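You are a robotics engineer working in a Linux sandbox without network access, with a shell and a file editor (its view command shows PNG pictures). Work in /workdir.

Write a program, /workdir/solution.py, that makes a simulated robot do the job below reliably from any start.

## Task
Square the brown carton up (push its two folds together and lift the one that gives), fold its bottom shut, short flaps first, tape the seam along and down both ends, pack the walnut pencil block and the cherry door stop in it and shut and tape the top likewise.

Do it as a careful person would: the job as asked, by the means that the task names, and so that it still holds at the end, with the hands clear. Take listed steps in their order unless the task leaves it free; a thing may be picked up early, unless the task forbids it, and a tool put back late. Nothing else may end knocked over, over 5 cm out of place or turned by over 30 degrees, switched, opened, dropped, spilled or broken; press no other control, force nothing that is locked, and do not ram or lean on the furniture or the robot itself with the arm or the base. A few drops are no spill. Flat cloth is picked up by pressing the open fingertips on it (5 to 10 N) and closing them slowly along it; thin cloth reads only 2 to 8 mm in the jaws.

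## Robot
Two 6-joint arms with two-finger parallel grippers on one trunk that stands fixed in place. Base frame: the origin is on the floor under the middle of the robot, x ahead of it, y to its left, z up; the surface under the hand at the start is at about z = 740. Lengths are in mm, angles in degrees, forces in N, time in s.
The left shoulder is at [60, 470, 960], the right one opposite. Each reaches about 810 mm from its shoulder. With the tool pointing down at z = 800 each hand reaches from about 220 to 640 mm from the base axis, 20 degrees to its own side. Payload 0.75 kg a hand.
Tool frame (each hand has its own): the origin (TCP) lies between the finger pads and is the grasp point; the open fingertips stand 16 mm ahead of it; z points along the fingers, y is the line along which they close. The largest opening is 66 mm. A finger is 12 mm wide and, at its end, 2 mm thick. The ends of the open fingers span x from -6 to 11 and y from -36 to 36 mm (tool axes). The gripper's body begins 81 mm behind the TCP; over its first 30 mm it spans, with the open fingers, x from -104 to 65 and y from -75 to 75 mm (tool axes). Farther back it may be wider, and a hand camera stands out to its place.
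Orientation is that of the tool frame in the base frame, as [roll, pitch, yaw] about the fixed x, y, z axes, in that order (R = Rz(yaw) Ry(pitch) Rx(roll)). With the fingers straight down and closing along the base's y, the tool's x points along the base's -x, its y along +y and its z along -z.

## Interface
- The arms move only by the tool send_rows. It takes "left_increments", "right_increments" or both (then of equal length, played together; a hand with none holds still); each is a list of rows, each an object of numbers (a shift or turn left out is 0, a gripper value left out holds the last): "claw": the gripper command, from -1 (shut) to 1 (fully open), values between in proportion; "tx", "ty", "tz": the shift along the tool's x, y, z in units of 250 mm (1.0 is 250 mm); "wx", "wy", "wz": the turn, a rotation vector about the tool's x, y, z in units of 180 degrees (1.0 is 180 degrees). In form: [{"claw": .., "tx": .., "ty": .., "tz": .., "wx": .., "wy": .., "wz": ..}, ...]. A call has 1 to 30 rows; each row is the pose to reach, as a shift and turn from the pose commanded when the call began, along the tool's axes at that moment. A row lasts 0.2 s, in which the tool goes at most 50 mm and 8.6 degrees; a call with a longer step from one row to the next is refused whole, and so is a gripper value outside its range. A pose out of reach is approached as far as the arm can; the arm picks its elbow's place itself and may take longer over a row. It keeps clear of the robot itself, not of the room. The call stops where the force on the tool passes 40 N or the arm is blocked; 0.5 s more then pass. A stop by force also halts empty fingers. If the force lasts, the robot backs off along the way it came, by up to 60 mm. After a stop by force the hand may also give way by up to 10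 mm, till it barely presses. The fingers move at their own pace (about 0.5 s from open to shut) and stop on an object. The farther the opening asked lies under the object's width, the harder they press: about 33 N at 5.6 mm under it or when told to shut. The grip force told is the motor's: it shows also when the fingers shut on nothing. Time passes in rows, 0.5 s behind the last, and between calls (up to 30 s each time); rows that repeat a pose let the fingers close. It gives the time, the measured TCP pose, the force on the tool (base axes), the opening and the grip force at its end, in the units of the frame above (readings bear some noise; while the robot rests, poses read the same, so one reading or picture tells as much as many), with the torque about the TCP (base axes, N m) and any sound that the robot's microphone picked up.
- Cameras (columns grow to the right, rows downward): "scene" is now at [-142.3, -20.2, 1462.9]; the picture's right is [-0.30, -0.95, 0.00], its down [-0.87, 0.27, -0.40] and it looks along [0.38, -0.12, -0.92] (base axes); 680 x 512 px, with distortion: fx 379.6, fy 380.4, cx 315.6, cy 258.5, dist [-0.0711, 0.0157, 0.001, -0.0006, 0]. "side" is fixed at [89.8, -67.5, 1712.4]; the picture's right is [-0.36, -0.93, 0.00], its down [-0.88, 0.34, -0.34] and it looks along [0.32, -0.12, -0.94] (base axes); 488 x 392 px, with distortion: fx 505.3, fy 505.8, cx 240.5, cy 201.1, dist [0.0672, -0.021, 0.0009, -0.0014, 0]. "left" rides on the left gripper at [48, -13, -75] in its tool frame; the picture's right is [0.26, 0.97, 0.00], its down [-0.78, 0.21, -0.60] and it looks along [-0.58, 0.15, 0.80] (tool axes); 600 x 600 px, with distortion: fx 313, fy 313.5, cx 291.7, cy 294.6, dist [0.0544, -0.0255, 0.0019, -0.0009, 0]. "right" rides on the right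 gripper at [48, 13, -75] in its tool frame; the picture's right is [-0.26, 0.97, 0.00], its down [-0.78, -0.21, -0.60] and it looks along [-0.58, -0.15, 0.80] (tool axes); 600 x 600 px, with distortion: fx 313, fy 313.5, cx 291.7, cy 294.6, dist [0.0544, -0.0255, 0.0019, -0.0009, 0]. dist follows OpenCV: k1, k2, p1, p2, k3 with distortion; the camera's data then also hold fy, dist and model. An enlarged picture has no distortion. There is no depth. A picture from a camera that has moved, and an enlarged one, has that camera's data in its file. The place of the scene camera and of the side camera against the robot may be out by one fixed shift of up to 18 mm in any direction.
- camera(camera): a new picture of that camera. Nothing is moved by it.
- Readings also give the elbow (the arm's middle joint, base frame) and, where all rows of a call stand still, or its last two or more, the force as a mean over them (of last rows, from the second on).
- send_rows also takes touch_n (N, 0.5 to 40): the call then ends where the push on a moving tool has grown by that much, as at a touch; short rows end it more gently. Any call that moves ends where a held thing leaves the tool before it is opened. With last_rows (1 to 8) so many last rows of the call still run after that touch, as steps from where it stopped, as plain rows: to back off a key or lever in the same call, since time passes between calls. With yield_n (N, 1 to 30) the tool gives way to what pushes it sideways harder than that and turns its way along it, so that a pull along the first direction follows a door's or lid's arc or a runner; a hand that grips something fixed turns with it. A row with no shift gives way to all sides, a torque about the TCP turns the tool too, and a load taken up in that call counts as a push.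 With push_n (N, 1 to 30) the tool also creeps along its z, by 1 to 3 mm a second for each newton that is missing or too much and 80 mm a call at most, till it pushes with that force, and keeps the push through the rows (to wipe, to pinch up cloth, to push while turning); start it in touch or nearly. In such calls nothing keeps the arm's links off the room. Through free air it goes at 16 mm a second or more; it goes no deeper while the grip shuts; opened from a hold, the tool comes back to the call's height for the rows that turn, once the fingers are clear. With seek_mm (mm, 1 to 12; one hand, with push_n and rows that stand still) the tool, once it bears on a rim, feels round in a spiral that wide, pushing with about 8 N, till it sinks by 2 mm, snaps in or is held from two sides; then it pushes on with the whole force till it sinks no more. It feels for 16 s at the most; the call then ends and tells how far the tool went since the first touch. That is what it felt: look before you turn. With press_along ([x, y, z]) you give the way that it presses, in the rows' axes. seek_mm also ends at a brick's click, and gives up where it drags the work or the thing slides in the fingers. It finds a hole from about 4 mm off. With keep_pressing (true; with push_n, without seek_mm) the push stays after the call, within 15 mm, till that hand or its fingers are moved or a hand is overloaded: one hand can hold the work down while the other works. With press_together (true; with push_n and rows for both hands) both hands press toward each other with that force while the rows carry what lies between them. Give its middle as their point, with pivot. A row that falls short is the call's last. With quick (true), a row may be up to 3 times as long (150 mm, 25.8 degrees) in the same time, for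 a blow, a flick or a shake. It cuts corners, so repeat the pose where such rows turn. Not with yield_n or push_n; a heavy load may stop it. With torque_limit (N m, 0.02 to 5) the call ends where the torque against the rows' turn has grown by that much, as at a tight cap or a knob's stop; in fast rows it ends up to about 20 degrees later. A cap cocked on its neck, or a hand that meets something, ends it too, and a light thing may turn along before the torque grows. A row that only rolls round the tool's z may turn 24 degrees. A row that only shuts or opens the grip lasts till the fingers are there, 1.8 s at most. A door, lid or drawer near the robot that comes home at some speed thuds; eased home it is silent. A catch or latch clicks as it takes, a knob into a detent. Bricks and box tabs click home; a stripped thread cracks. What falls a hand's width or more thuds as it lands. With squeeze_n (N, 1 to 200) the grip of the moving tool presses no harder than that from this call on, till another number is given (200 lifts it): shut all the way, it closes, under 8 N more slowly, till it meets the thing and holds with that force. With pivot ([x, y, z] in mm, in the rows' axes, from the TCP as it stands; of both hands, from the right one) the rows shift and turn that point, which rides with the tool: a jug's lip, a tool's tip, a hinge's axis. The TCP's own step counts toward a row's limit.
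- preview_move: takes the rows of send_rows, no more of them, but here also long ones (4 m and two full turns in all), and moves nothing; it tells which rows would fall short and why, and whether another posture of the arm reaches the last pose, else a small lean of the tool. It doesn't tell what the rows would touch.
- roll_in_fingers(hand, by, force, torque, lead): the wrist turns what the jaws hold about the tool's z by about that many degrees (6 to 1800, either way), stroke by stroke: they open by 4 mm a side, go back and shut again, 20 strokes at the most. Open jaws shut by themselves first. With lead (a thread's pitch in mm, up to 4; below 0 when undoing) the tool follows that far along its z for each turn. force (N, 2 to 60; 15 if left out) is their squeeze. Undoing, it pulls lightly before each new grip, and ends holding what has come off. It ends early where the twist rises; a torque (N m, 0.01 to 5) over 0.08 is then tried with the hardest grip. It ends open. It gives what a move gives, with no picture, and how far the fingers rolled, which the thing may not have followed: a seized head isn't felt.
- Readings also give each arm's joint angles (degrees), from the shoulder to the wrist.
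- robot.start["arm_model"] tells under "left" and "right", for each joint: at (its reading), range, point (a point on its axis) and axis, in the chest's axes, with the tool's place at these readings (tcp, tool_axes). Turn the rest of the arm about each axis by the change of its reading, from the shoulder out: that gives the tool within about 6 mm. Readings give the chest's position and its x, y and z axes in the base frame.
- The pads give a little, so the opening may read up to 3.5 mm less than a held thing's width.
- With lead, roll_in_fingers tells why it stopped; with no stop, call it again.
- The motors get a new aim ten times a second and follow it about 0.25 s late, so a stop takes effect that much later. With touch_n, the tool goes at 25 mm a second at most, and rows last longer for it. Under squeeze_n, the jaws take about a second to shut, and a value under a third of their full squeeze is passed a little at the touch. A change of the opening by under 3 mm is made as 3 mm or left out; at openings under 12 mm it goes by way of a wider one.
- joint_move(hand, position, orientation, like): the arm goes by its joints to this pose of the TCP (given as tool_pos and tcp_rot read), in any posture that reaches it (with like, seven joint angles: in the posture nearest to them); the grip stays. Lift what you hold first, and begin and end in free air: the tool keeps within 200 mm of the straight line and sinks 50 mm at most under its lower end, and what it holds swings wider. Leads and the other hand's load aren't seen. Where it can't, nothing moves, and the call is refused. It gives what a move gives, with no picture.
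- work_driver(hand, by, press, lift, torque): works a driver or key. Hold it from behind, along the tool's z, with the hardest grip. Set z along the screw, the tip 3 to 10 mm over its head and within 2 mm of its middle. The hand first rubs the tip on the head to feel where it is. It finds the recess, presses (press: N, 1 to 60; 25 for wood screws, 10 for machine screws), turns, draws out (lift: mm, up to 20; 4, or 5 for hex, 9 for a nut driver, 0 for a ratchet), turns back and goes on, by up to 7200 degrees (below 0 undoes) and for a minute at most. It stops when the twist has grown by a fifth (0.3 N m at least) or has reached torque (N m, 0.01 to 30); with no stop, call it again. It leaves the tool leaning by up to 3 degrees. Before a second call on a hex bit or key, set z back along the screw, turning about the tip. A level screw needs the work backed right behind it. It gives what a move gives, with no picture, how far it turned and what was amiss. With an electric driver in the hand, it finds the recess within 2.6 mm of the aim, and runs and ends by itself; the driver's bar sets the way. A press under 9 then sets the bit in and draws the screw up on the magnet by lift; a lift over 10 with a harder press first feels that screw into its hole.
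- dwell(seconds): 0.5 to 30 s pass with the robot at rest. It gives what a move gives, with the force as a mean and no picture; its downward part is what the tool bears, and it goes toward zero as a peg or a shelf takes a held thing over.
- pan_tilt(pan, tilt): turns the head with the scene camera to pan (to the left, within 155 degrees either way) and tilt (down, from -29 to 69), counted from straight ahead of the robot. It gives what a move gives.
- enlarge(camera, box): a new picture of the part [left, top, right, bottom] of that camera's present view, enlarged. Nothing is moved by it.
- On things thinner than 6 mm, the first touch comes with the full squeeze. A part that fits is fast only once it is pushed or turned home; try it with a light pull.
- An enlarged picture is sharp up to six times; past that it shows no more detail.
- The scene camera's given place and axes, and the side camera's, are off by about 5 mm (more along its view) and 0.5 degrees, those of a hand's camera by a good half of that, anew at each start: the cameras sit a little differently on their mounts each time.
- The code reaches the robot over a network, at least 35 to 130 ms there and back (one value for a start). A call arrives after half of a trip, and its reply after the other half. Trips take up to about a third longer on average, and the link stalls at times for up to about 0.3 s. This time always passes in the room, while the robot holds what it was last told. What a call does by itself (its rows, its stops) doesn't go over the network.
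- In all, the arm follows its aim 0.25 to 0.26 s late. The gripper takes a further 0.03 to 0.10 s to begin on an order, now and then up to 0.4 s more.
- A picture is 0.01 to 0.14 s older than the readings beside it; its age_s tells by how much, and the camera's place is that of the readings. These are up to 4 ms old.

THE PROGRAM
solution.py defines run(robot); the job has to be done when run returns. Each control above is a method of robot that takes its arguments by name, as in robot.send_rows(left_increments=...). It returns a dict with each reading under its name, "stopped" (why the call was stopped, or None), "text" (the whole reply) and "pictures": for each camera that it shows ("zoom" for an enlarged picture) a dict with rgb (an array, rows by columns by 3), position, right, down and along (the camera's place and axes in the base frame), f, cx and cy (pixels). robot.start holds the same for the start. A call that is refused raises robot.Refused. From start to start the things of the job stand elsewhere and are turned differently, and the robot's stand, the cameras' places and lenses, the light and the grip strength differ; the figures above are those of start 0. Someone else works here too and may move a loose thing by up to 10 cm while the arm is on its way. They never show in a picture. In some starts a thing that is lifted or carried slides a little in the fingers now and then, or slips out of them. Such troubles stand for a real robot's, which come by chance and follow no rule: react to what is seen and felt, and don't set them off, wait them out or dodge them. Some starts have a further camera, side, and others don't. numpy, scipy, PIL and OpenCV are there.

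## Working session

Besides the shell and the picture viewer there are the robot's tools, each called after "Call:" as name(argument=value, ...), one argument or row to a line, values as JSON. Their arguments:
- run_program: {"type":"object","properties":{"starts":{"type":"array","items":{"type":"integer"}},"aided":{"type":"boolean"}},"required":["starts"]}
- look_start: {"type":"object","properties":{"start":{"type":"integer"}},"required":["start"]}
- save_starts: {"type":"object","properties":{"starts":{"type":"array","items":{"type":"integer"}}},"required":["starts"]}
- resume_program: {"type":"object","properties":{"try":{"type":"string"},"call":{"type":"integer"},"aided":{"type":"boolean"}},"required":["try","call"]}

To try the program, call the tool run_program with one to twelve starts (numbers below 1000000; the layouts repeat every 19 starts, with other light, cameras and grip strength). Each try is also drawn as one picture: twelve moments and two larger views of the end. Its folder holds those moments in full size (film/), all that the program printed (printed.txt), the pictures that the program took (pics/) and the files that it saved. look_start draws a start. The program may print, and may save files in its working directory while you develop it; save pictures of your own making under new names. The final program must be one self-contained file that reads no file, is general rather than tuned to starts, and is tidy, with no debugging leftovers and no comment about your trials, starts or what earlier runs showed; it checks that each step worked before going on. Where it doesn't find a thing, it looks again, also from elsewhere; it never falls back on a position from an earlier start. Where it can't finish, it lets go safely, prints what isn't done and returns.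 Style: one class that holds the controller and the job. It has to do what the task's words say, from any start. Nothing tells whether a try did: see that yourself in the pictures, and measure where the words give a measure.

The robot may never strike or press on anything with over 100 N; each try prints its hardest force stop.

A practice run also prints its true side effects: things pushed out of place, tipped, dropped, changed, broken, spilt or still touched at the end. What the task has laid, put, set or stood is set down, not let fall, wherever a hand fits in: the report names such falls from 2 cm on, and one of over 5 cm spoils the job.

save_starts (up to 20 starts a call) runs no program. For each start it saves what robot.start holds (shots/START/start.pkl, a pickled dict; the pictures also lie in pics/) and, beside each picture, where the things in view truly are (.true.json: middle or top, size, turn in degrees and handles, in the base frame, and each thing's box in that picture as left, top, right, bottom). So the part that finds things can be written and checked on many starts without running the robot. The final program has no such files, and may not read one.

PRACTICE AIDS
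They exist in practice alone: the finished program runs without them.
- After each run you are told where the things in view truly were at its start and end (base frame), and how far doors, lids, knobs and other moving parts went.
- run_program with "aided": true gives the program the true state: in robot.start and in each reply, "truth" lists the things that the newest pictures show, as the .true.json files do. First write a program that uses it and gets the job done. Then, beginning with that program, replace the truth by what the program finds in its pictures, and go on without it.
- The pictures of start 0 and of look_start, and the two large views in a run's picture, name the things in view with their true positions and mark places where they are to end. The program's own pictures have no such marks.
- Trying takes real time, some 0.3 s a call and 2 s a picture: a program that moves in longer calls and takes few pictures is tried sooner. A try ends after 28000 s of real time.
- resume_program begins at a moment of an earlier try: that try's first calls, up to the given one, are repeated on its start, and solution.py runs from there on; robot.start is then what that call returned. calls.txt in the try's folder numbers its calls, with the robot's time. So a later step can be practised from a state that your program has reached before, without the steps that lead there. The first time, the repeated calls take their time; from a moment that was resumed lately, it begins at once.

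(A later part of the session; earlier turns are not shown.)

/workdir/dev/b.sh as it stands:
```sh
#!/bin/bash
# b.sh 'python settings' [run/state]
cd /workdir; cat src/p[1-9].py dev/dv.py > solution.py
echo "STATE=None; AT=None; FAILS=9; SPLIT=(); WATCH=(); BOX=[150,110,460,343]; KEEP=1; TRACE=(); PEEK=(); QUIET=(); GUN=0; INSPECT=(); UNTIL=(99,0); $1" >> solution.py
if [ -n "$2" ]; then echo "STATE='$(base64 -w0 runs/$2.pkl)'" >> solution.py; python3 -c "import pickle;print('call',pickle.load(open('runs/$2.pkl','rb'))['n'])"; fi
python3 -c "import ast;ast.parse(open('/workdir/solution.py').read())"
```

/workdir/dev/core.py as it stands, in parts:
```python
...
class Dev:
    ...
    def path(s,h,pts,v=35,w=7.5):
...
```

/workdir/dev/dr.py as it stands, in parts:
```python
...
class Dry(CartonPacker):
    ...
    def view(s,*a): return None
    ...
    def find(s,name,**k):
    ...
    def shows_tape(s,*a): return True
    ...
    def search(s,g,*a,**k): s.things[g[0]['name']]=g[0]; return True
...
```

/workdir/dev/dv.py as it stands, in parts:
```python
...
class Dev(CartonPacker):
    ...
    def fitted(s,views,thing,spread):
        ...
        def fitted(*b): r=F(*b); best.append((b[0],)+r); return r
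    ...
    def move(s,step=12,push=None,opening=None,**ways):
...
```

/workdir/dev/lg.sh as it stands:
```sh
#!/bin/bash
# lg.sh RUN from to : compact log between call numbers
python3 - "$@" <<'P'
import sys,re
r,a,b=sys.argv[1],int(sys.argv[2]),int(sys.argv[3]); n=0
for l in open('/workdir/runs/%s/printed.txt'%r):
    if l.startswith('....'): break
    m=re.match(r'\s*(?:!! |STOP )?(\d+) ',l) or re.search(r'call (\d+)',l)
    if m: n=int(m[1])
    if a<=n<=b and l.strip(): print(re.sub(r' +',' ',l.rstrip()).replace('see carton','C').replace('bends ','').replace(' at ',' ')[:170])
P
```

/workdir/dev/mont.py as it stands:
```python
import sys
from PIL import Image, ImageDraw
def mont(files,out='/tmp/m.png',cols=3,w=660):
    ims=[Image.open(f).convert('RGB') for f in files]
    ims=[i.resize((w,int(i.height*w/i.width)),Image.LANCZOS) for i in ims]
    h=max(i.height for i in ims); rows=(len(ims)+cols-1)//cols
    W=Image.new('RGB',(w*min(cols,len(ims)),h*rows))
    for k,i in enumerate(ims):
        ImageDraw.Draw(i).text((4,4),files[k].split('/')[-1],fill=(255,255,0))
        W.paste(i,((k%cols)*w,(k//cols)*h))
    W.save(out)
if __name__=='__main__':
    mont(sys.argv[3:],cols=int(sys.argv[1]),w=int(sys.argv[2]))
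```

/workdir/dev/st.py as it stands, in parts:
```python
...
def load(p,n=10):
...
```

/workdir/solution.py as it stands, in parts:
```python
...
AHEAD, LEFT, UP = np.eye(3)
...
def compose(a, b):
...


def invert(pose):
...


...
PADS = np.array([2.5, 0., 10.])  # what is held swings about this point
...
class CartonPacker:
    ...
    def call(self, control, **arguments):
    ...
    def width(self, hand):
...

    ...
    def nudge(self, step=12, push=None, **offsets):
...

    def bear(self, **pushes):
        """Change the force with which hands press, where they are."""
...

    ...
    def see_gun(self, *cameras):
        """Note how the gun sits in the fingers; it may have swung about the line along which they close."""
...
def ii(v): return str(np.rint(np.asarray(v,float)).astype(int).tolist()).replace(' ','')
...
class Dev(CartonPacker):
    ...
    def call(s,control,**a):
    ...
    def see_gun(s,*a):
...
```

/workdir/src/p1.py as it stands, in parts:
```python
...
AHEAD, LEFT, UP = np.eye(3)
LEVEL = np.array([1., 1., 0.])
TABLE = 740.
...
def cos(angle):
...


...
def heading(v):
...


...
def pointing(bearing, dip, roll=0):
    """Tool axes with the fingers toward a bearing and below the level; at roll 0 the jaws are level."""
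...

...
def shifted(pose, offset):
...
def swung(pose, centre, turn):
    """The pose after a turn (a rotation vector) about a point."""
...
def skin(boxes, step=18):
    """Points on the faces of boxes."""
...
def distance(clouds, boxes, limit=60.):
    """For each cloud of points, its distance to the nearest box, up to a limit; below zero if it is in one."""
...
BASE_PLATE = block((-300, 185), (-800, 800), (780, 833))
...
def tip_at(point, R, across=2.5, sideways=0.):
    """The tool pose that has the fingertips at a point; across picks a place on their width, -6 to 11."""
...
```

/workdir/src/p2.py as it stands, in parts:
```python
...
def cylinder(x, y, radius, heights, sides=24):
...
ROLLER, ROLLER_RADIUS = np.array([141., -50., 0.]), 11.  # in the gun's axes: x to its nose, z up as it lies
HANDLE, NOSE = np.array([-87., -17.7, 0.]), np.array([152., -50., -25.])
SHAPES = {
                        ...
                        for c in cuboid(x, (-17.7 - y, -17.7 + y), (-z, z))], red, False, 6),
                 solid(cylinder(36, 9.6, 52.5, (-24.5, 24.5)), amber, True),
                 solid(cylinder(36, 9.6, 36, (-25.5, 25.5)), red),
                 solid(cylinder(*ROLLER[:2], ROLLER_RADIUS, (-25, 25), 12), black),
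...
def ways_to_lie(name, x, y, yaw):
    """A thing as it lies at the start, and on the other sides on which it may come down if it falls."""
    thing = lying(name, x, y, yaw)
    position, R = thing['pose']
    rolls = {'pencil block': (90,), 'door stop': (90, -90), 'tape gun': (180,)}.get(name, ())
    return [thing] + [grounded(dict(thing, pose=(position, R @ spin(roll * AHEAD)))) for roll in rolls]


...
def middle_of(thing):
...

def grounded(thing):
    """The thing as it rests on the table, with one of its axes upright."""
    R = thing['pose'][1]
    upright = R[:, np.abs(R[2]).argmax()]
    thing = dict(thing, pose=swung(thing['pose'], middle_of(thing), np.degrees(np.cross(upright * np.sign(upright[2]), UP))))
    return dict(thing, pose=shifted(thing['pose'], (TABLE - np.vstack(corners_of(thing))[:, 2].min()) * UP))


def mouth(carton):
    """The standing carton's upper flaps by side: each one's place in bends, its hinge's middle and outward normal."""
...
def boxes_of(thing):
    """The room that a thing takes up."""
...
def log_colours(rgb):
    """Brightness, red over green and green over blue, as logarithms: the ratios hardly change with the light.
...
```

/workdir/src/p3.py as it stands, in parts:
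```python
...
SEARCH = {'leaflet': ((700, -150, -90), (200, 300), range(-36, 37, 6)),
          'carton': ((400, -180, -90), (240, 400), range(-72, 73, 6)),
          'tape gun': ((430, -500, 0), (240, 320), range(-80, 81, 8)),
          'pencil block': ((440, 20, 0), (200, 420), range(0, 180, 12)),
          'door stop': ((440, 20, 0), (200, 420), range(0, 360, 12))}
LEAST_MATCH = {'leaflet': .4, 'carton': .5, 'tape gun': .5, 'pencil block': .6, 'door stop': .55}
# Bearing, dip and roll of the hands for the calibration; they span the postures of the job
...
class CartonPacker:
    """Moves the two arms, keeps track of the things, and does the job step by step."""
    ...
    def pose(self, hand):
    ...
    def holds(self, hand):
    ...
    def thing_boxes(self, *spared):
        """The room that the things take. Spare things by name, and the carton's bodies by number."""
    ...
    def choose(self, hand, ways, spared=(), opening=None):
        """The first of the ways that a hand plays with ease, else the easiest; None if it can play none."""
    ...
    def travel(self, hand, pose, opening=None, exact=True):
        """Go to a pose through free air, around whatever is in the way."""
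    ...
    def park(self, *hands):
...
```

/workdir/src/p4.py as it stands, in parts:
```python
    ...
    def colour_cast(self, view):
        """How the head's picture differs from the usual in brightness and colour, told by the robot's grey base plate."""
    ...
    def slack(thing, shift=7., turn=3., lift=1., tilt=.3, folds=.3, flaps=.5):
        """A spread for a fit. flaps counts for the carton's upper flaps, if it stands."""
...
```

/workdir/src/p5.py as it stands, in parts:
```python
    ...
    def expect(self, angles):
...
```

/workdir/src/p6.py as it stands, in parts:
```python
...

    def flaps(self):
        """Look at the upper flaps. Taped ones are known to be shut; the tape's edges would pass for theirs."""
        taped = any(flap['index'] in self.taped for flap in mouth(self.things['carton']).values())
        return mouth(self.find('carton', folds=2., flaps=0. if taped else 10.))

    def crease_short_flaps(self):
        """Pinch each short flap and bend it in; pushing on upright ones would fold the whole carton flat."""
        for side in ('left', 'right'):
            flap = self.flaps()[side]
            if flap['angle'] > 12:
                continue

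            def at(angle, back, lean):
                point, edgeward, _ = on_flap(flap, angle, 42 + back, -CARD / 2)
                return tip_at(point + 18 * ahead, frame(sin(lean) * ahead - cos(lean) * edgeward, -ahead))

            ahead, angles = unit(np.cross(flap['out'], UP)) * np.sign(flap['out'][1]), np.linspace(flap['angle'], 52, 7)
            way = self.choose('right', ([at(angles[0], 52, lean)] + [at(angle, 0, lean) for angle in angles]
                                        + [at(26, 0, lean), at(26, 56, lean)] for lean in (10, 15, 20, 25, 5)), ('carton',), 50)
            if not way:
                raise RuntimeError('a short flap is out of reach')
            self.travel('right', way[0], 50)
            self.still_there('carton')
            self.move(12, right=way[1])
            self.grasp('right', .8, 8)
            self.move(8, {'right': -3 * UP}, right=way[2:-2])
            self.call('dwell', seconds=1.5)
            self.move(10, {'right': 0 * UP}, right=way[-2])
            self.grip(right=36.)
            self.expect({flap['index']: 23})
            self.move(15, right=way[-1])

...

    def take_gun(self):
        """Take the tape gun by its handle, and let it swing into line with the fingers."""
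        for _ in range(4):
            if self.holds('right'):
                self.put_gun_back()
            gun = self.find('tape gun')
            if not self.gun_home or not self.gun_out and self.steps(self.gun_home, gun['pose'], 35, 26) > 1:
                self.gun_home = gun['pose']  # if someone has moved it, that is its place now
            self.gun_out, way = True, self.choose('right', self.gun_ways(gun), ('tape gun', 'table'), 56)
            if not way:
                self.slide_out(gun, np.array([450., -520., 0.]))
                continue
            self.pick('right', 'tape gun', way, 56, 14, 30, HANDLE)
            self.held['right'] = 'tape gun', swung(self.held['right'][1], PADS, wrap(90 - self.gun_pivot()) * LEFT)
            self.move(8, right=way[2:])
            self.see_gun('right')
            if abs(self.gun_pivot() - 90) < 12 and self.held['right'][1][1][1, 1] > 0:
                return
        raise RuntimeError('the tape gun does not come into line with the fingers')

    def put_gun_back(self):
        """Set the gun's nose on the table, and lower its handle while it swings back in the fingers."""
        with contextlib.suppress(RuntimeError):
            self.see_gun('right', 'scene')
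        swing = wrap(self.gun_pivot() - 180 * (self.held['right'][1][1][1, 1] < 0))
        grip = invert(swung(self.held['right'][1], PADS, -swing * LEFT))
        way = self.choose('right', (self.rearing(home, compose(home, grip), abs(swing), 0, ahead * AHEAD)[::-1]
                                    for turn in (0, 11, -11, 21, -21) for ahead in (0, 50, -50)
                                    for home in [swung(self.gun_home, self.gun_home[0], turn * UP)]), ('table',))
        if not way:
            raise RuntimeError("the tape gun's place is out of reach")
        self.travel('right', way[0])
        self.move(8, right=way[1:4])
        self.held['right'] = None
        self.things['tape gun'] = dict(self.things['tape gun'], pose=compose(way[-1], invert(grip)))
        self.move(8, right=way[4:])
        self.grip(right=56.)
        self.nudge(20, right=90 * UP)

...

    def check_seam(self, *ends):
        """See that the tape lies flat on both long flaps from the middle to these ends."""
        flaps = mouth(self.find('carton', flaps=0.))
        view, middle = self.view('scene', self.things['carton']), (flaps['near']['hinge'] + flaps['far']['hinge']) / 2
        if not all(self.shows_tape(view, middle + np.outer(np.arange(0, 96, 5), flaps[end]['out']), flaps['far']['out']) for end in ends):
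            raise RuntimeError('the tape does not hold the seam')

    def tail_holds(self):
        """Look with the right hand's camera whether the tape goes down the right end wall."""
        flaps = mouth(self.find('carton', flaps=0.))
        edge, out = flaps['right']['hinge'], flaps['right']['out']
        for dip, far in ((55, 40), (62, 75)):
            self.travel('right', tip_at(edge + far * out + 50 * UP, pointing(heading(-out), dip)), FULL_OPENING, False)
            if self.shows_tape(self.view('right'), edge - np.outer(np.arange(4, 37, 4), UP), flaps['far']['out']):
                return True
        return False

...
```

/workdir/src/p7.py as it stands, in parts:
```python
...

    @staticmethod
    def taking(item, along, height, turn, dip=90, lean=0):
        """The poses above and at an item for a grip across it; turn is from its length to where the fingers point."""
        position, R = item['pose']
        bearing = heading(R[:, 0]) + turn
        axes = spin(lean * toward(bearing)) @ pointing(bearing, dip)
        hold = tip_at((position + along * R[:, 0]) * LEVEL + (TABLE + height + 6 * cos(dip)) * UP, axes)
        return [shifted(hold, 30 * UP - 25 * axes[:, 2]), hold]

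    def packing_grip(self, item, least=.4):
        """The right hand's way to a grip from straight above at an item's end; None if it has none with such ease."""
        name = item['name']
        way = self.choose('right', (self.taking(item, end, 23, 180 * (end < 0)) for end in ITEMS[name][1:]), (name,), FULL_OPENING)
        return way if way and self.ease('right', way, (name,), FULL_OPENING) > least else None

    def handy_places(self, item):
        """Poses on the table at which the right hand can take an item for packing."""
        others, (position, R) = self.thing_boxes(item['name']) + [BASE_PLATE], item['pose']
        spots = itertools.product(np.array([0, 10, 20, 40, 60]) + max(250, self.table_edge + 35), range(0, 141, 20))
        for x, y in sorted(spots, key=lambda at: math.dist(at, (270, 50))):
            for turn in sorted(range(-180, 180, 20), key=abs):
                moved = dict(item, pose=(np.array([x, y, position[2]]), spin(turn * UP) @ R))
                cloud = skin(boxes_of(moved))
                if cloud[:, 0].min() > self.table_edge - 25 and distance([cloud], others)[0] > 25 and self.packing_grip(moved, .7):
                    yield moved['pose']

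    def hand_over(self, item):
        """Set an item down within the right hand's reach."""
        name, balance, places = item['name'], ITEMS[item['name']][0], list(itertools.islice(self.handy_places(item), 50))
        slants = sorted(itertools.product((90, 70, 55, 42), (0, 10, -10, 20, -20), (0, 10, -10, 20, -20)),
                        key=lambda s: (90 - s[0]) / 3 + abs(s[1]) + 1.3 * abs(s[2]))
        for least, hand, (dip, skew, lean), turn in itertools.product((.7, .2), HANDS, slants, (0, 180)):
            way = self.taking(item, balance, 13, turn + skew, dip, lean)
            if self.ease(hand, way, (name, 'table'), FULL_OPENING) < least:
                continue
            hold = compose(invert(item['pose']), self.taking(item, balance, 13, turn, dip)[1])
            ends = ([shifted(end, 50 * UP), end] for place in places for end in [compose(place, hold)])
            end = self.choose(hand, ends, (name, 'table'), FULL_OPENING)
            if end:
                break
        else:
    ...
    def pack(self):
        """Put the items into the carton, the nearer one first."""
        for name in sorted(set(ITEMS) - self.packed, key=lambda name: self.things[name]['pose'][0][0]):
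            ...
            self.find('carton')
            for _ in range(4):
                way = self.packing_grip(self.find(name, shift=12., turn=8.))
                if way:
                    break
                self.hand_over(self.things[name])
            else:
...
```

```bash
cd /workdir; dev/lg.sh 094_start124 0 380 | cut -c1-150; sed -n '330,367p' runs/094_start124/calls.txt | awk '{printf "%s:%s ",$1,$2}'; python3 dev/mont.py 2 700 runs/094_start124/fail0366.jpg runs/094_start124/v0382s.jpg; python3 - <<'P'
import pickle
d=pickle.load(open('/workdir/runs/094_start124/s_7_4.pkl','rb')); r=d['reading']; print(r['right_finger_force'],r['right_gripper_width'])
P
```

```text
== 7_3 take_gun call 329 t 767 cpu 1
 330 see tape gun 0.62 [435,-499,768] yaw 0
 335 see tape gun 0.61 [436,-500,768] yaw 0 err [8,-1,-1] 0 tilt 0/0
 340 held 0.72 [590,-505,924] yaw -3 err [10,1,0] 0 tilt 79/79 in tool [-6,17,101] [1,-92,1] pivot 88 across -5 dip 79 roller [615,-557,786]
== 7_4 tape_half call 340 t 793 cpu 3
 341 C 0.82 [399,-146,867] yaw -92 [89,90,88,89,87,2,0,1,0] true [89,90,90,90,90,1,7,0,0] err [5,-1,1] [5,0,0]
 347 held 0.68 [386,-145,1109] yaw 99 err [6,2,1] -1 tilt 94/95 in tool [8,17,108] [0,-86,0] pivot 93 across -1 dip 65 roller [373,-133,960]
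 351 heard: rip
 352 heard: rip, rip, rip
 353 heard: rip
 359 heard: rip
 362 held 0.61 [384,-390,971] yaw 86 err [6,-1,0] 0 tilt 89/89 in tool [8,6,111] [5,-86,-5] pivot 93 across -1 dip 11 roller [393,-261,895]
 363 heard: rip
 365 heard: snap
STOP 365 stopped in row 15 (right hand): the held thing left the tool; the commanded pose is now the measured one
!! 366 7_4 the tape gun has slipped out of the hand tape_half:1748 tear_off:1711 relax:807 [89,90,90,90,90,2,4,0,2]
== 7_0 fold_near_flap call 371 t 862 cpu 13
 372 C 0.65 [394,-146,866] yaw -92 [89,90,88,89,87,2,0,1,0] true [89,?,?,90,90,?,?,0,2] err [5,0,0] [6,0,0]
== 7_1 fold_far_flap call 372 t 862 cpu 13
 373 C 0.66 [394,-146,867] yaw -92 [89,90,88,89,87,2,0,1,0] true [89,?,?,90,90,?,?,0,2] err [5,0,1] [6,0,0]
== 7_2 shut_long_flaps call 373 t 862 cpu 14
 374 C 0.67 [394,-146,866] yaw -92 [89,90,88,89,87,2,0,1,0] true [89,?,?,90,90,?,?,0,2] err [5,0,1] [6,0,0]
 375 C 0.67 [394,-146,867] yaw -92 [89,90,88,89,87,2,0,1,0] true [89,?,?,90,90,?,?,0,2] err [5,0,1] [6,0,0]
330:767.3 331:774.8 332:776.4 333:777.3 334:778.1 335:778.1 336:780.3 337:781.7 338:788.3 339:792.7 340:792.8 341:794.0 342:804.3 343:806.1 344:806.9 345:807.7 346:807.8 347:807.9 348:811.6 349:812.5 350:813.9 351:815.1 352:818.5 353:819.9 354:822.5 355:825.5 356:828.3 357:830.7 358:831.9 359:833.0 360:833.8 361:833.9 362:834.0 363:838.7 364:839.7 365:843.7 366:843.8 367:845.0 22.1 21.8
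```

View /tmp/m.png

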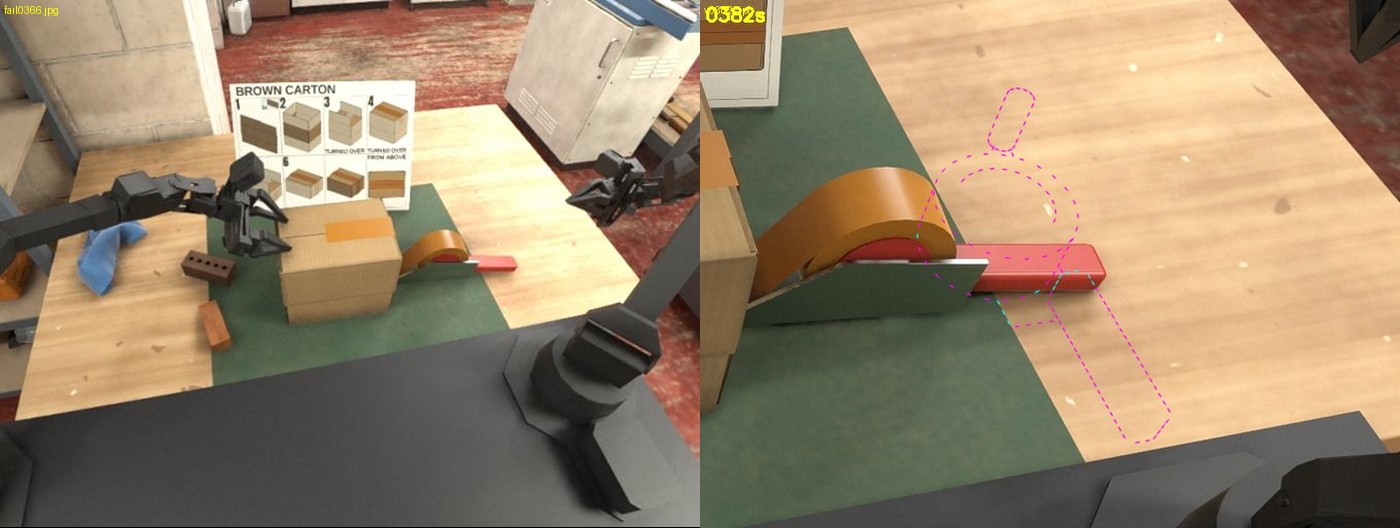

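```bash
cd /workdir; dev/b.sh "FAILS=0; UNTIL=(8,0)" 094_start124/s_7_4; cat >> solution.py <<'P'
def tear(s,out):
    def note():
        s.see_gun('right','scene'); r=s.reading; print('      w',s.width('right'),r['right_finger_force'],ii(r['right_ft_force']),r['right_moment'],'pads',compose(invert(s.held['right'][1]),(PADS,np.eye(3)))[0])
    note(); s.bear(right=0*UP); note()
    for k in range(8):
        s.nudge(8,right=16*out); note()
    s.call('dwell',seconds=10); note()
    raise RuntimeError('end')
Dev.tear_off=tear
Dev.report=lambda s:print('.'*2500)
P
```

```text
call 340
```

Call:
resume_program(
  try="094_start124",
  call=340,
  aided=true,
)

```text
start 124: the program ran to its end; ended at 886 s after 55 calls; force stops 0; side effects: order back bottom is still touched; order front bottom is still touched; order gun is still touched; picture: runs/095_start124/film.png
truly, at the start (base frame, mm): brown carton middle [396.0, -148.0, 742.0], turned -96.0 degrees; walnut pencil block middle [483.0, 112.0, 759.0], turned 60.0 degrees; brown carton inside top [351.0, -143.0, 818.0], turned -96.0 degrees; cherry door stop middle [347.0, 109.0, 757.0], turned 14.0 degrees; brown carton left wall middle [399.0, -118.0, 748.0], turned to 2.0 degrees (shut 90.0, open 0.0); brown carton front bottom flap middle [307.0, -139.0, 742.0], turned to 0.0 degrees (shut 90.0, open 0.0); brown carton back wall middle [381.0, -297.0, 751.0], turned to 178.0 degrees (shut 90.0, open 0.0); brown carton left bottom flap middle [314.0, -109.0, 748.0], turned to 0.0 degrees (shut 90.0, open 0.0); brown carton back bottom flap middle [293.0, -288.0, 751.0], turned to 0.0 degrees (shut 90.0, open 0.0); brown carton front top flap middle [484.0, -156.0, 742.0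], turned to 0.0 degrees (shut 90.0, open 0.0); brown carton left top flap middle [483.0, -126.0, 748.0], turned to 0.0 degrees (shut 90.0, open 0.0); brown carton back top flap middle [469.0, -306.0, 751.0], turned to 0.0 degrees (shut 90.0, open 0.0); red tape gun middle [428.0, -499.0, 769.0], turned -1.0 degrees; carton leaflet middle [714.0, -190.0, 873.0], turned -99.0 degrees
truly, at the end (base frame, mm): brown carton middle [315.0, -142.0, 866.0], turned -93.0 degrees; walnut pencil block middle [483.0, 112.0, 759.0], turned 60.0 degrees; brown carton inside top [392.0, -145.0, 911.0], turned -93.0 degrees; cherry door stop middle [347.0, 109.0, 757.0], turned 14.0 degrees; brown carton left bottom flap middle [395.0, -77.0, 913.0], turned to 90.5 degrees (shut 90.0, open 0.0); brown carton left wall middle [397.0, -39.0, 866.0], turned to 89.3 degrees (shut 90.0, open 0.0); brown carton front bottom flap middle [354.0, -143.0, 917.0], turned to 90.3 degrees (shut 90.0, open 0.0); brown carton back bottom flap middle [431.0, -148.0, 917.0], turned to 90.3 degrees (shut 90.0, open 0.0); red tape gun middle [371.0, -522.0, 935.0], turned 86.0 degrees; brown carton back wall middle [469.0, -150.0, 866.0], turned to 90.7 degrees (shut 90.0, open 0.0); brown carton left top flap middle [397.0, -39.0, 781.0], turned to 0.0 degrees (shut 90.0, open 0.0); brown carton right bottom flap middle [389.0, -214.0, 913.0], turned to 90.4 degrees (shut 90.0, open 0.0); brown carton front top flap middle [316.0, -142.0, 778.0], turned to 1.5 degrees (shut 90.0, open 0.0); brown carton back top flap middle [465.0, -150.0, 778.0], turned to 5.4 degrees (shut 90.0, open 0.0); brown carton right wall middle [387.0, -253.0, 866.0], turned to 89.3 degrees (shut 90.0, open 0.0); brown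 carton right top flap middle [387.0, -253.0, 781.0], turned to -0.0 degrees (shut 90.0, open 0.0)
truly, parts that move: brown carton left wall turns from 90 (shut) to 0 (open) degrees: 2 at the start, 2 to 89.4 on the way, 89.3 at the end; brown carton front bottom flap turns from 90 (shut) to 0 (open) degrees: 0 at the start, 0 to 90.4 on the way, 90.3 at the end; brown carton back wall turns from 90 (shut) to 0 (open) degrees: 178 at the start, 90.6 to 178 on the way, 90.7 at the end; brown carton left bottom flap turns from 90 (shut) to 0 (open) degrees: 0 at the start, 0 to 90.5 on the way, 90.5 at the end; brown carton back bottom flap turns from 90 (shut) to 0 (open) degrees: 0 at the start, 0 to 90.3 on the way, 90.3 at the end; brown carton front top flap turns from 90 (shut) to 0 (open) degrees: 0 at the start, 0 to 1.5 on the way, 1.5 at the end; brown carton left top flap turns from 90 (shut) to 0 (open) degrees: 0 at the start, 0 to 0 on the way, 0 at the end; brown carton back top flap turns from 90 (shut) to 0 (open) degrees: 0 at the start, 0 to 5.8 on the way, 5.4 at the end
.........................................................................................................................................................................................................................................................................................................................................................................................................................................................................................................................................................................................................................................................................................................................................................................................................................................................................................................................................................................................................................................................................................................................................................................................................................................................................................................................................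..........................................................................................................................................................................................................................................................................................................................................................................................................................................................................................................................................................................................................................................................................................................................................................................................................................................................................................................................................................................................................................................................................................................................................................................................................................................................
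```

```bash
cd /workdir; grep -v '^\.\.\.' runs/095_start124/printed.txt | sed -E 's/ +/ /g; s/at \[.*in tool/in tool/' | cut -c1-130
```

```text
== 7_4 tape_half call 340 t 793 cpu 1
 341 see carton 0.80 at [399,-146,867] yaw -92 bends [89,90,87,88,86,2,0,1,0] true [89,90,90,90,90,1,7,0,0] err [5,-1,1] [5,0,0]
 348 held 0.65 in tool [-4,17,103] [1,-93,0] pivot 87 across -1 dip 66 roller [400,-137,965]
 351 heard: rip
 352 heard: rip, rip, rip
 353 heard: rip
 359 heard: rip
 361 held 0.60 in tool [-5,6,104] [6,-92,-4] pivot 88 across -3 dip 10 roller [391,-265,896]
 362 heard: rip
 364 held 0.64 in tool [-4,6,103] [6,-92,-5] pivot 87 across -2 dip 11 roller [393,-265,861]
 w 22.9 21.8 [-1,-7,-2] [-0.76, 0.03, -0.1] pads [-91.7 -17.3 -2.1]
 367 held 0.66 in tool [-4,6,103] [6,-92,-5] pivot 87 across -2 dip 12 roller [392,-269,856]
 w 23.0 22.0 [0,-1,-4] [-0.5, 0.03, 0.01] pads [-91.9 -17.4 -2.5]
 370 held 0.66 in tool [-4,6,103] [7,-92,-4] pivot 87 across -2 dip 12 roller [393,-285,856]
 w 23.0 22.6 [-2,2,-3] [-0.63, -0.01, -0.11] pads [-91.6 -17.4 -2.8]
 373 held 0.65 in tool [-4,5,103] [6,-92,-5] pivot 87 across -3 dip 12 roller [392,-302,856]
 w 23.0 22.1 [-2,2,-3] [-0.58, -0.02, -0.05] pads [-92. -16.9 -3.3]
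 376 held 0.64 in tool [-4,6,103] [6,-92,-5] pivot 87 across -2 dip 12 roller [391,-317,855]
 w 23.0 21.9 [-1,2,-4] [-0.6, -0.01, -0.11] pads [-91.6 -17.1 -2.5]
 379 held 0.64 in tool [-4,6,103] [6,-92,-5] pivot 87 across -2 dip 12 roller [390,-333,855]
 w 22.9 21.6 [-2,2,-3] [-0.59, 0.03, -0.09] pads [-91.7 -17.3 -2.6]
 382 held 0.63 in tool [-4,6,103] [6,-92,-5] pivot 87 across -2 dip 12 roller [389,-350,854]
 w 22.9 22.1 [-2,2,-3] [-0.59, 0.0, -0.07] pads [-91.3 -17.1 -2.9]
 383 heard: snap
 385 held 0.62 in tool [-4,6,103] [6,-92,-5] pivot 87 across -2 dip 12 roller [388,-365,855]
 w 22.9 21.9 [-3,3,-2] [-0.6, 0.0, -0.1] pads [-91.3 -17.3 -2.2]
 388 held 0.62 in tool [-4,6,103] [6,-92,-5] pivot 87 across -2 dip 12 roller [387,-381,855]
 w 22.9 21.9 [-2,4,-3] [-0.59, 0.01, -0.11] pads [-91.5 -17.7 -2.3]
 391 held 0.62 in tool [-4,6,102] [7,-92,-5] pivot 87 across -1 dip 12 roller [387,-398,855]
 w 22.9 21.8 [-1,2,-3] [-0.57, 0.0, -0.12] pads [-91. -17.8 -1.9]
 394 held 0.62 in tool [-4,6,102] [6,-92,-5] pivot 87 across -2 dip 12 roller [386,-399,855]
 w 22.9 22.0 [-1,1,-2] [-0.56, 0.02, -0.02] pads [-90.4 -17.7 -2.9]
!! 395 7_4 end tape_half:1748 tear:2113 [89,90,90,90,90,2,?,0,0]
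```

```bash
cd /workdir; cat > /tmp/e.py <<'P'
import sys,pickle; sys.path.insert(0,'/tmp'); from ed import *
sub('p2',"HANDLE, NOSE = np.array([-87., -17.7, 0.]), np.array([152., -50., -25.])","HANDLE, ROLL, NOSE = np.array([[-87., -17.7, 0.], [36., 9.6, 0.], [152., -50., -25.]])\nGUN_RESTS = np.array([[0, 0, 1.], [0, 0, -1], [.111, .994, 0], [.368, -.93, 0]])  # what may be up: a side or an edge")
sub('p2',"cylinder(36, 9.6, 52.5,","cylinder(*ROLL[:2], 52.5,")
sub('p2',"cylinder(36, 9.6, 36,","cylinder(*ROLL[:2], 36,")
sub('p2',"'tape gun': (180,)}","'tape gun': (180, 90, -90)}")
cut('p2','def grounded(thing):',"    return dict(thing, pose=shifted(thing['pose'], (TABLE",'''def grounded(thing):
    """The thing as it rests on the table, on the side that is nearest to being down."""
    rests = GUN_RESTS if thing['name'] == 'tape gun' else np.vstack([np.eye(3), -np.eye(3)])
    upright = max(rests @ thing['pose'][1].T, key=lambda way: way[2])
    thing = dict(thing, pose=swung(thing['pose'], middle_of(thing), np.degrees(np.cross(upright, UP))))
''')
sub('p3',"'tape gun': ((430, -500, 0), (240, 320),","'tape gun': ((440, -400, 0), (260, 480),")
cut('p6',"    @staticmethod\n    def rearing(","    def take_gun(self):",'''    @staticmethod
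    def rearing(pose, turn=0., shift=np.zeros(3)):
        """The gun's poses while it rears up on its nose. At the end it hangs free, turned and shifted by so much."""
        nose, across = (pose[0] + pose[1] @ NOSE) * LEVEL + TABLE * UP, np.cross(UP, pose[1][:, 0])
        return [shifted(swung(swung(pose, nose, tilt * across), nose, turn * share ** 2 * UP), share * shift + lift * UP)
                for tilt, lift in ((0, 0), (12, 0), (24, 0), (36, 0), (48, 0), (62, 0), (76, 8), (80, 40))
                for share in [min(1, tilt / 62)]]

    @staticmethod
    def leading(poses, grip, swing):
        """The hand's poses for those of the rearing gun, which swings so far in the fingers while its weight turns it."""
        return [compose(pose, invert(swung(grip, PADS, swing * min(1, k / 4) * LEFT))) for k, pose in enumerate(poses)]

    def gun_ways(self, gun):
        """The ways in which the right hand might take the lying gun, the plainest first."""
        (position, R), others = gun['pose'], self.thing_boxes('tape gun') + [BASE_PLATE]
        bearing, handle = heading(R[:, 0]), (position + R @ HANDLE) * LEVEL + (TABLE + 18) * UP
        inward, turns = ((600, -560, 0) - position - R @ NOSE) * LEVEL, sorted({0, np.clip(bearing, -20, 20) - bearing}, key=abs)
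        for roll, drawn, turn in itertools.product((0, 180) if R[2, 2] > 0 else (180, 0), (0, .3, .6, 1), turns):
            poses = self.rearing(gun['pose'], turn, drawn * inward)
            room = distance([skin(boxes_of(dict(gun, pose=pose))) for pose in poses], others)
            for dip in (90, 75, 60, 105) if room.min() > min(room[0], 18) - 6 and room[-1] > 15 else ():
                hold = tip_at(handle, pointing(bearing, dip, roll))
                yield [shifted(hold, 65 * UP)] + self.leading(poses, compose(invert(hold), gun['pose']), dip * cos(roll))

    def topple(self, gun):
        """Push over the gun that stands on an edge: to where there is room, and so that its plate is down if it may be."""
        position, R = gun['pose']
        top = position + R @ ROLL + 36 * UP

        def merit(side):
            fallen = dict(gun, pose=swung(gun['pose'], position * LEVEL + 25 * side * R[:, 2] + TABLE * UP, 90 * side * np.cross(UP, R[:, 2])))
            room = distance([skin(boxes_of(fallen))], self.thing_boxes('tape gun'), 25.)[0]
            return room - 6 * side - math.dist(fallen['pose'][0][:2], (470, -500)) / 8

        way = self.choose('right', ([tip_at(top + far * side * R[:, 2] + up * UP, pointing(bearing, dip))
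                                     for far, up in ((-55, 60), (-55, 0), (38, 0), (30, 70))]
                                    for side in sorted((-1, 1), key=merit, reverse=True) for dip in (88, 70, 52)
                                    for bearing in (0, 45, -45, 90, -90)), ('tape gun',), 0)
        if not way:
            raise RuntimeError('the tape gun is out of reach')
        self.travel('right', way[0], 0)
        self.move(8, right=way[1:])
        self.park('right')

''')
sub('p6',"""        for _ in range(4):
            if self.holds('right'):
                self.put_gun_back()
            gun = self.find('tape gun')
""","""        for _ in range(6):
            if self.holds('right'):
                self.put_gun_back()
            gun = self.find('tape gun')
            if abs(gun['pose'][1][2, 2]) < .7:
                self.topple(gun)
                continue
""")
cut('p6',"        way = self.choose('right', (self.rearing(home, compose","        if not way:\n            raise RuntimeError(\"the tape gun's place","""        way = self.choose('right', (self.leading(self.rearing(swung(self.gun_home, self.gun_home[0], turn * UP), 0, ahead * AHEAD),
                                                 grip, swing)[::-1] for turn in (0, 11, -11, 21, -21) for ahead in (0, 50, -50)), ('table',))
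""")
sub('p6',"        grip = invert(swung(self.held['right'][1], PADS, -swing * LEFT))","        grip = swung(self.held['right'][1], PADS, -swing * LEFT)")
sub('p6',"compose(way[-1], invert(grip))","compose(way[-1], grip)")
P
python3 /tmp/e.py; cat > /tmp/t.py <<'P'
exec(open('/workdir/dev/st.py').read())
import time
for q in sorted(glob.glob('/workdir/runs/09[1-4]_*/q*.pkl')):
    Q=pickle.load(open(q,'rb'))
    if Q['guesses'][0]['name']!='tape gun': continue
    run=q.split('/')[3]
    if run in globals().setdefault('seen',set()): continue
    seen.add(run); v=Q['views'][0]; d=Dry(10); d.errors=Q['errors']; d.things=Q['things']
    v['log']=log_colours(v['rgb']); v['log']=v['log']-d.colour_cast(v); t=time.time()
    place,reach,_=SEARCH['tape gun']; ok=CartonPacker.search(d,ways_to_lie('tape gun',*place),reach,range(0,360,12),v); g=d.things['tape gun']
    print(run,q[-9:],ok,ii(g['pose'][0]),int(heading(g['pose'][1][:,0])),g['pose'][1][2],'%.2f'%d.fitted([v],g,d.slack(g,.1,.1,.1,.1))[1],'%.0fs'%(time.time()-t))
P
python3 /tmp/t.py; grep -h -m3 'see tape gun.*FAIL' runs/092_*/printed.txt runs/091_start104/printed.txt | cut -c1-110;  python3 dev/dr.py '[9]' | head -1
```

```text
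091_start104 q0355.pkl False [576,-435,768] 18 [0. 0. 1.] 0.04 6s
091_start114 q0344.pkl True [367,-440,768] 0 [ 0.  0. -1.] 0.71 5s
091_start124 q0366.pkl True [295,-561,767] -65 [ 0. -0.  1.] 0.69 6s
091_start126 q0492.pkl True [420,-354,766] 0 [ 0. -0. -1.] 0.76 5s
092_start114 q0219.pkl True [336,-538,766] -26 [ 0. -0. -1.] 0.75 6s
092_start117 q0256.pkl False [492,-567,1041] 18 [-0.4 -0.   0.9] 0.10 6s
094_start124 q0383.pkl True [391,-410,785] 83 [ 0.1  1.  -0. ] 0.69 6s
  16 see tape gun 0.50 FAIL at [554,-429,768] yaw 18 err [12,-2,-1] -1 tilt 0/0
  354 see tape gun 0.02 FAIL at [574,-437,767] yaw 17
  356 see tape gun 0.01 FAIL at [578,-435,768] yaw 18
9 60s rows 6742 [395,-175] [395,-150] [395,-150] [395,-150] ld rd lp rp
```

```bash
cd /workdir; sed -i "s/'tape gun': .5, 'pencil block': .6/'tape gun': .42, 'pencil block': .6/" src/p3.py; python3 - <<'P'
import pickle
from PIL import Image
for r,q in (('091_start104','q0355'),('092_start117','q0256')):
    v=pickle.load(open('/workdir/runs/%s/%s.pkl'%(r,q),'rb')) if 0 else None
P
python3 dev/mont.py 3 560 runs/091_start104/v0355s.jpg runs/091_start104/fail0334.jpg runs/092_start117/v0256s.jpg; grep -h '^[a-z]* [0-9]* -[0-9]* F0' runs/092_start117/printed.txt | tail -3 | cut -c100-330; dev/b.sh "FAILS=1; UNTIL=(9,0); AT=(7,3)" 094_start124/s_7_3b
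```

```text
7/-15/21.8 57:-77/-15/21.8 | dwell 57:-77/-15/21.8 travel 57:-78/-15/21.8 58:-77/-15/21.8 124:-80/-19/21.8 121:-80/-18/21.8 !! 248 the tape gun is not to be seen in the hand


call 381
```

View /tmp/m.png

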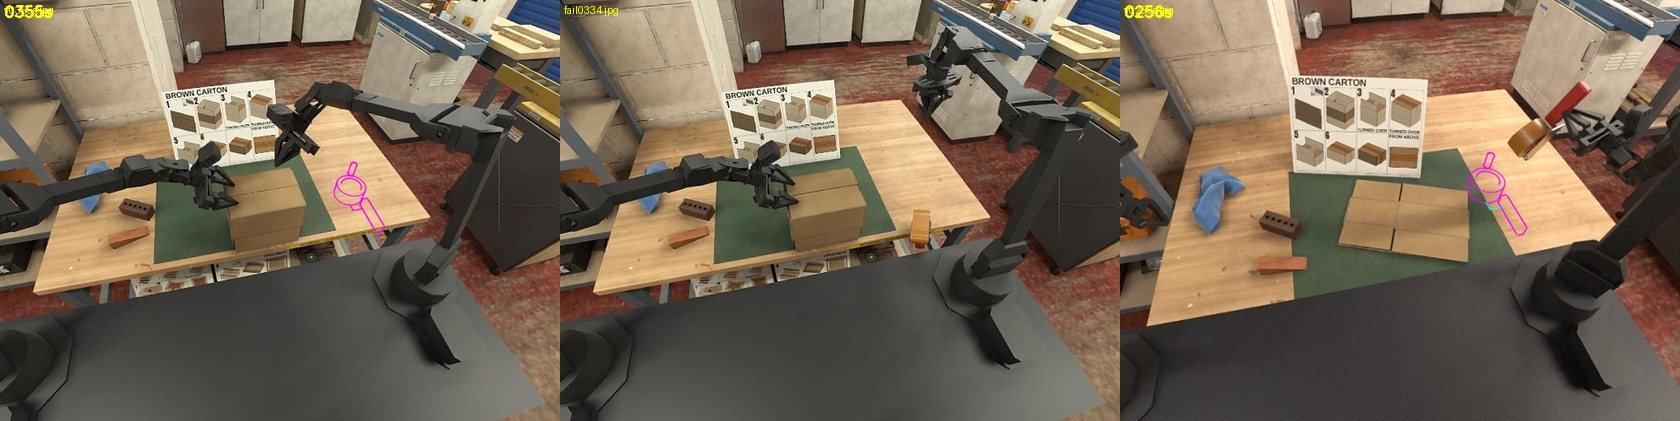

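Call:
resume_program(
  try="094_start124",
  call=381,
  aided=true,
)

```text
start 124: the program ran to its end; ended at 950 s after 36 calls; force stops 0; side effects: order gun on the floor; picture: runs/096_start124/film.png
truly, at the start (base frame, mm): brown carton middle [396.0, -148.0, 742.0], turned -96.0 degrees; walnut pencil block middle [483.0, 112.0, 759.0], turned 60.0 degrees; brown carton inside top [351.0, -143.0, 818.0], turned -96.0 degrees; cherry door stop middle [347.0, 109.0, 757.0], turned 14.0 degrees; brown carton left wall middle [399.0, -118.0, 748.0], turned to 2.0 degrees (shut 90.0, open 0.0); brown carton front bottom flap middle [307.0, -139.0, 742.0], turned to 0.0 degrees (shut 90.0, open 0.0); brown carton back wall middle [381.0, -297.0, 751.0], turned to 178.0 degrees (shut 90.0, open 0.0); brown carton left bottom flap middle [314.0, -109.0, 748.0], turned to 0.0 degrees (shut 90.0, open 0.0); brown carton back bottom flap middle [293.0, -288.0, 751.0], turned to 0.0 degrees (shut 90.0, open 0.0); brown carton front top flap middle [484.0, -156.0, 742.0], turned to 0.0 degrees (shut 90.0, open 0.0); brown carton left top flap middle [483.0, -126.0, 748.0], turned to 0.0 degrees (shut 90.0, open 0.0); brown carton back top flap middle [469.0, -306.0, 751.0], turned to 0.0 degrees (shut 90.0, open 0.0); red tape gun middle [428.0, -499.0, 769.0], turned -1.0 degrees; carton leaflet middle [714.0, -190.0, 873.0], turned -99.0 degrees
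truly, at the end (base frame, mm): brown carton middle [314.0, -199.0, 866.0], turned -95.0 degrees; walnut pencil block middle [483.0, 112.0, 759.0], turned 60.0 degrees; brown carton inside top [391.0, -206.0, 911.0], turned -95.0 degrees; cherry door stop middle [347.0, 109.0, 757.0], turned 14.0 degrees; brown carton left top flap middle [401.0, -100.0, 782.0], turned to 0.0 degrees (shut 90.0, open 0.0); brown carton left wall middle [401.0, -100.0, 866.0], turned to 89.9 degrees (shut 90.0, open 0.0); brown carton front top flap middle [314.0, -199.0, 778.0], turned to -1.1 degrees (shut 90.0, open 0.0); brown carton left bottom flap middle [397.0, -138.0, 915.0], turned to 86.9 degrees (shut 90.0, open 0.0); brown carton back wall middle [468.0, -213.0, 866.0], turned to 90.1 degrees (shut 90.0, open 0.0); brown carton front bottom flap middle [343.0, -201.0, 942.0], turned to 49.6 degrees (shut 90.0, open 0.0); brown carton back bottom flap middle [439.0, -211.0, 942.0], turned to 48.6 degrees (shut 90.0, open 0.0); brown carton right top flap middle [381.0, -312.0, 782.0], turned to -0.0 degrees (shut 90.0, open 0.0); brown carton right bottom flap middle [385.0, -274.0, 915.0], turned to 86.9 degrees (shut 90.0, open 0.0); brown carton right wall middle [381.0, -312.0, 866.0], turned to 89.9 degrees (shut 90.0, open 0.0); carton leaflet middle [714.0, -190.0, 873.0], turned -99.0 degrees
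truly, parts that move: brown carton left wall turns from 90 (shut) to 0 (open) degrees: 2 at the start, 2 to 89.9 on the way, 89.9 at the end; brown carton front bottom flap turns from 90 (shut) to 0 (open) degrees: 0 at the start, 0 to 90.3 on the way, 49.6 at the end; brown carton back wall turns from 90 (shut) to 0 (open) degrees: 178 at the start, 90.1 to 178 on the way, 90.1 at the end; brown carton left bottom flap turns from 90 (shut) to 0 (open) degrees: 0 at the start, 0 to 90.5 on the way, 86.9 at the end; brown carton back bottom flap turns from 90 (shut) to 0 (open) degrees: 0 at the start, 0 to 90.3 on the way, 48.6 at the end; brown carton front top flap turns from 90 (shut) to 0 (open) degrees: 0 at the start, -1.8 to 1.5 on the way, -1.1 at the end; brown carton left top flap turns from 90 (shut) to 0 (open) degrees: 0 at the start, 0 to 0 on the way, 0 at the end; brown carton back top flap turns from 90 (shut) to 0 (open) degrees: 0 at the start, 0 to 0 on the way, 0 at the end
 0.46 FAIL at [394,-174,867] yaw -93 bends [89,90,90,90,90,2,0,1,0] true [90,?,?,?,87,?,?,?,0] err [1,1,1] [1,1,1]
  401 search carton 0.67 at [396,-175,868] yaw -92 bends [89,90,90,90,90,2,0,1,0] true [90,?,?,?,87,?,?,?,0] err [1,1,2] [5,0,1]
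  402 see carton 0.56 at [396,-175,868] yaw -93 bends [89,90,90,90,90,1,0,0,0] true [90,53,?,?,87,?,?,?,0] err [3,0,2] [4,0,1]
== 7_1 fold_far_flap call 402 t 918 cpu 22
  403 see carton 0.58 at [397,-175,867] yaw -93 bends [90,90,90,90,90,0,0,0,0] true [90,53,?,?,87,?,?,?,0] err [4,0,1] [4,0,1]
== 7_2 shut_long_flaps call 403 t 918 cpu 22
  404 see carton 0.60 at [397,-175,867] yaw -93 bends [90,90,90,90,90,0,0,0,0] true [90,53,?,?,87,?,?,?,0] err [4,0,1] [4,0,1]
  405 see carton 0.61 at [397,-175,867] yaw -93 bends [90,90,90,90,90,0,0,0,0] true [90,53,?,?,87,?,?,?,0] err [4,0,1] [4,0,1]
!! 417 7_2 a hand found nothing to press on shut_long_flaps:1554 hold_shut:1571 press:802 [90,50,49,87,87,-1,?,0,0]



....................................................................................................................................................................................................................................................................................................................................................................................................................................................................................................................................................................................................................................................................................................................................................................................................................................................................................................................................................................................................................................................................................................................................................................................................................................................................................................................................................
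!! 394 7_3 the tape gun is not to be seen take_gun:1656 find:1046 [90,53,53,87,87,-1,?,0,?]
!! 417 7_2 a hand found nothing to press on shut_long_flaps:1554 hold_shut:1571 press:802 [90,50,49,87,87,-1,?,0,0]
== end at (7, 0) call 417 t 950
```

```bash
cd /workdir; dev/lg.sh 096_start124 0 999 | grep -v ' C ' | cut -c1-140
```

```text
== 7_3 take_gun call 381 t 876 cpu 1
 382 see tape gun 0.03 FAIL [378,-501,768] yaw 0 err [48,98,-138] 9 tilt 0/84
 383 search tape gun FAIL
 383 search tape gun 0.46 [479,-788,788] yaw 150 err [149,-189,-118] -19 tilt 90/84
 384 see tape gun 0.33 FAIL [484,-789,788] yaw 151 err [154,-190,-119] -18 tilt 90/84
 386 see tape gun 0.30 FAIL [483,-788,788] yaw 151 err [153,-189,-119] -18 tilt 90/84
 387 search tape gun 0.41 [438,-773,788] yaw 127 err [109,-174,-119] -42 tilt 89/84
 388 see tape gun 0.32 FAIL [436,-767,788] yaw 129 err [107,-168,-119] -40 tilt 89/84
 390 see tape gun 0.18 FAIL [434,-773,788] yaw 128 err [102,-67,-160] -48 tilt 89/84
 391 search tape gun FAIL
 391 search tape gun 0.45 [395,-830,787] yaw 36 err [63,-124,-161] 39 tilt 90/84
 392 see tape gun 0.30 FAIL [393,-828,788] yaw 33 err [60,-121,-161] 36 tilt 89/84
!! 394 7_3 the tape gun is not to be seen take_gun:1656 find:1046 [90,53,53,87,87,-1,?,0,?]
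 395 heard: thud, thud
== 7_0 fold_near_flap call 399 t 918 cpu 17
 401 search carton 0.67 [396,-175,868] yaw -92 [89,90,90,90,90,2,0,1,0] true [90,?,?,?,87,?,?,?,0] err [1,1,2] [5,0,1]
== 7_1 fold_far_flap call 402 t 918 cpu 22
== 7_2 shut_long_flaps call 403 t 918 cpu 22
!! 417 7_2 a hand found nothing to press on shut_long_flaps:1554 hold_shut:1571 press:802 [90,50,49,87,87,-1,?,0,0]
```

```bash
cd /workdir; cat > /tmp/e.py <<'P'
import sys,pickle; sys.path.insert(0,'/tmp'); from ed import *
cut('p6',"    def flaps(self):","    def crease_short_flaps(",'''    def flaps(self):
        """Look at the upper flaps. Those that tape holds are shut; its edges would pass for theirs."""
        flaps = mouth(self.things['carton'])
        laid = {side: self.taped[flap['index']] for side, flap in flaps.items() if flap['index'] in self.taped}
        if not any(laid.values()) and not any(self.seam_holds(side, 40) for side in laid):
            return mouth(self.find('carton', folds=2., flaps=10.))
        self.expect({flap['index']: 90 for flap in flaps.values()})
        return mouth(self.find('carton', folds=2., flaps=0.))

''')
cut('p6',"    def check_seam(self, *ends):","    def tail_holds(",'''    def seam_holds(self, end, far):
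        """Whether the tape lies flat on both long flaps, from the middle so far toward an end."""
        flaps = mouth(self.find('carton', flaps=0.))
        line = (flaps['near']['hinge'] + flaps['far']['hinge']) / 2 + np.outer(np.linspace(0, far, 20), flaps[end]['out'])
        return self.shows_tape(self.view('scene', self.things['carton']), line, flaps['far']['out'])

    def check_seam(self, *ends):
        if not all(self.seam_holds(end, 95) for end in ends):
            raise RuntimeError('the tape does not hold the seam')

''')
P
python3 /tmp/e.py; python3 dev/dr.py '[3]' | head -1; dev/b.sh "FAILS=9"
```

```text
3 37s rows 6695 [395,-235] [395,-150] [395,-150] [395,-150] ld rd lp rp
```

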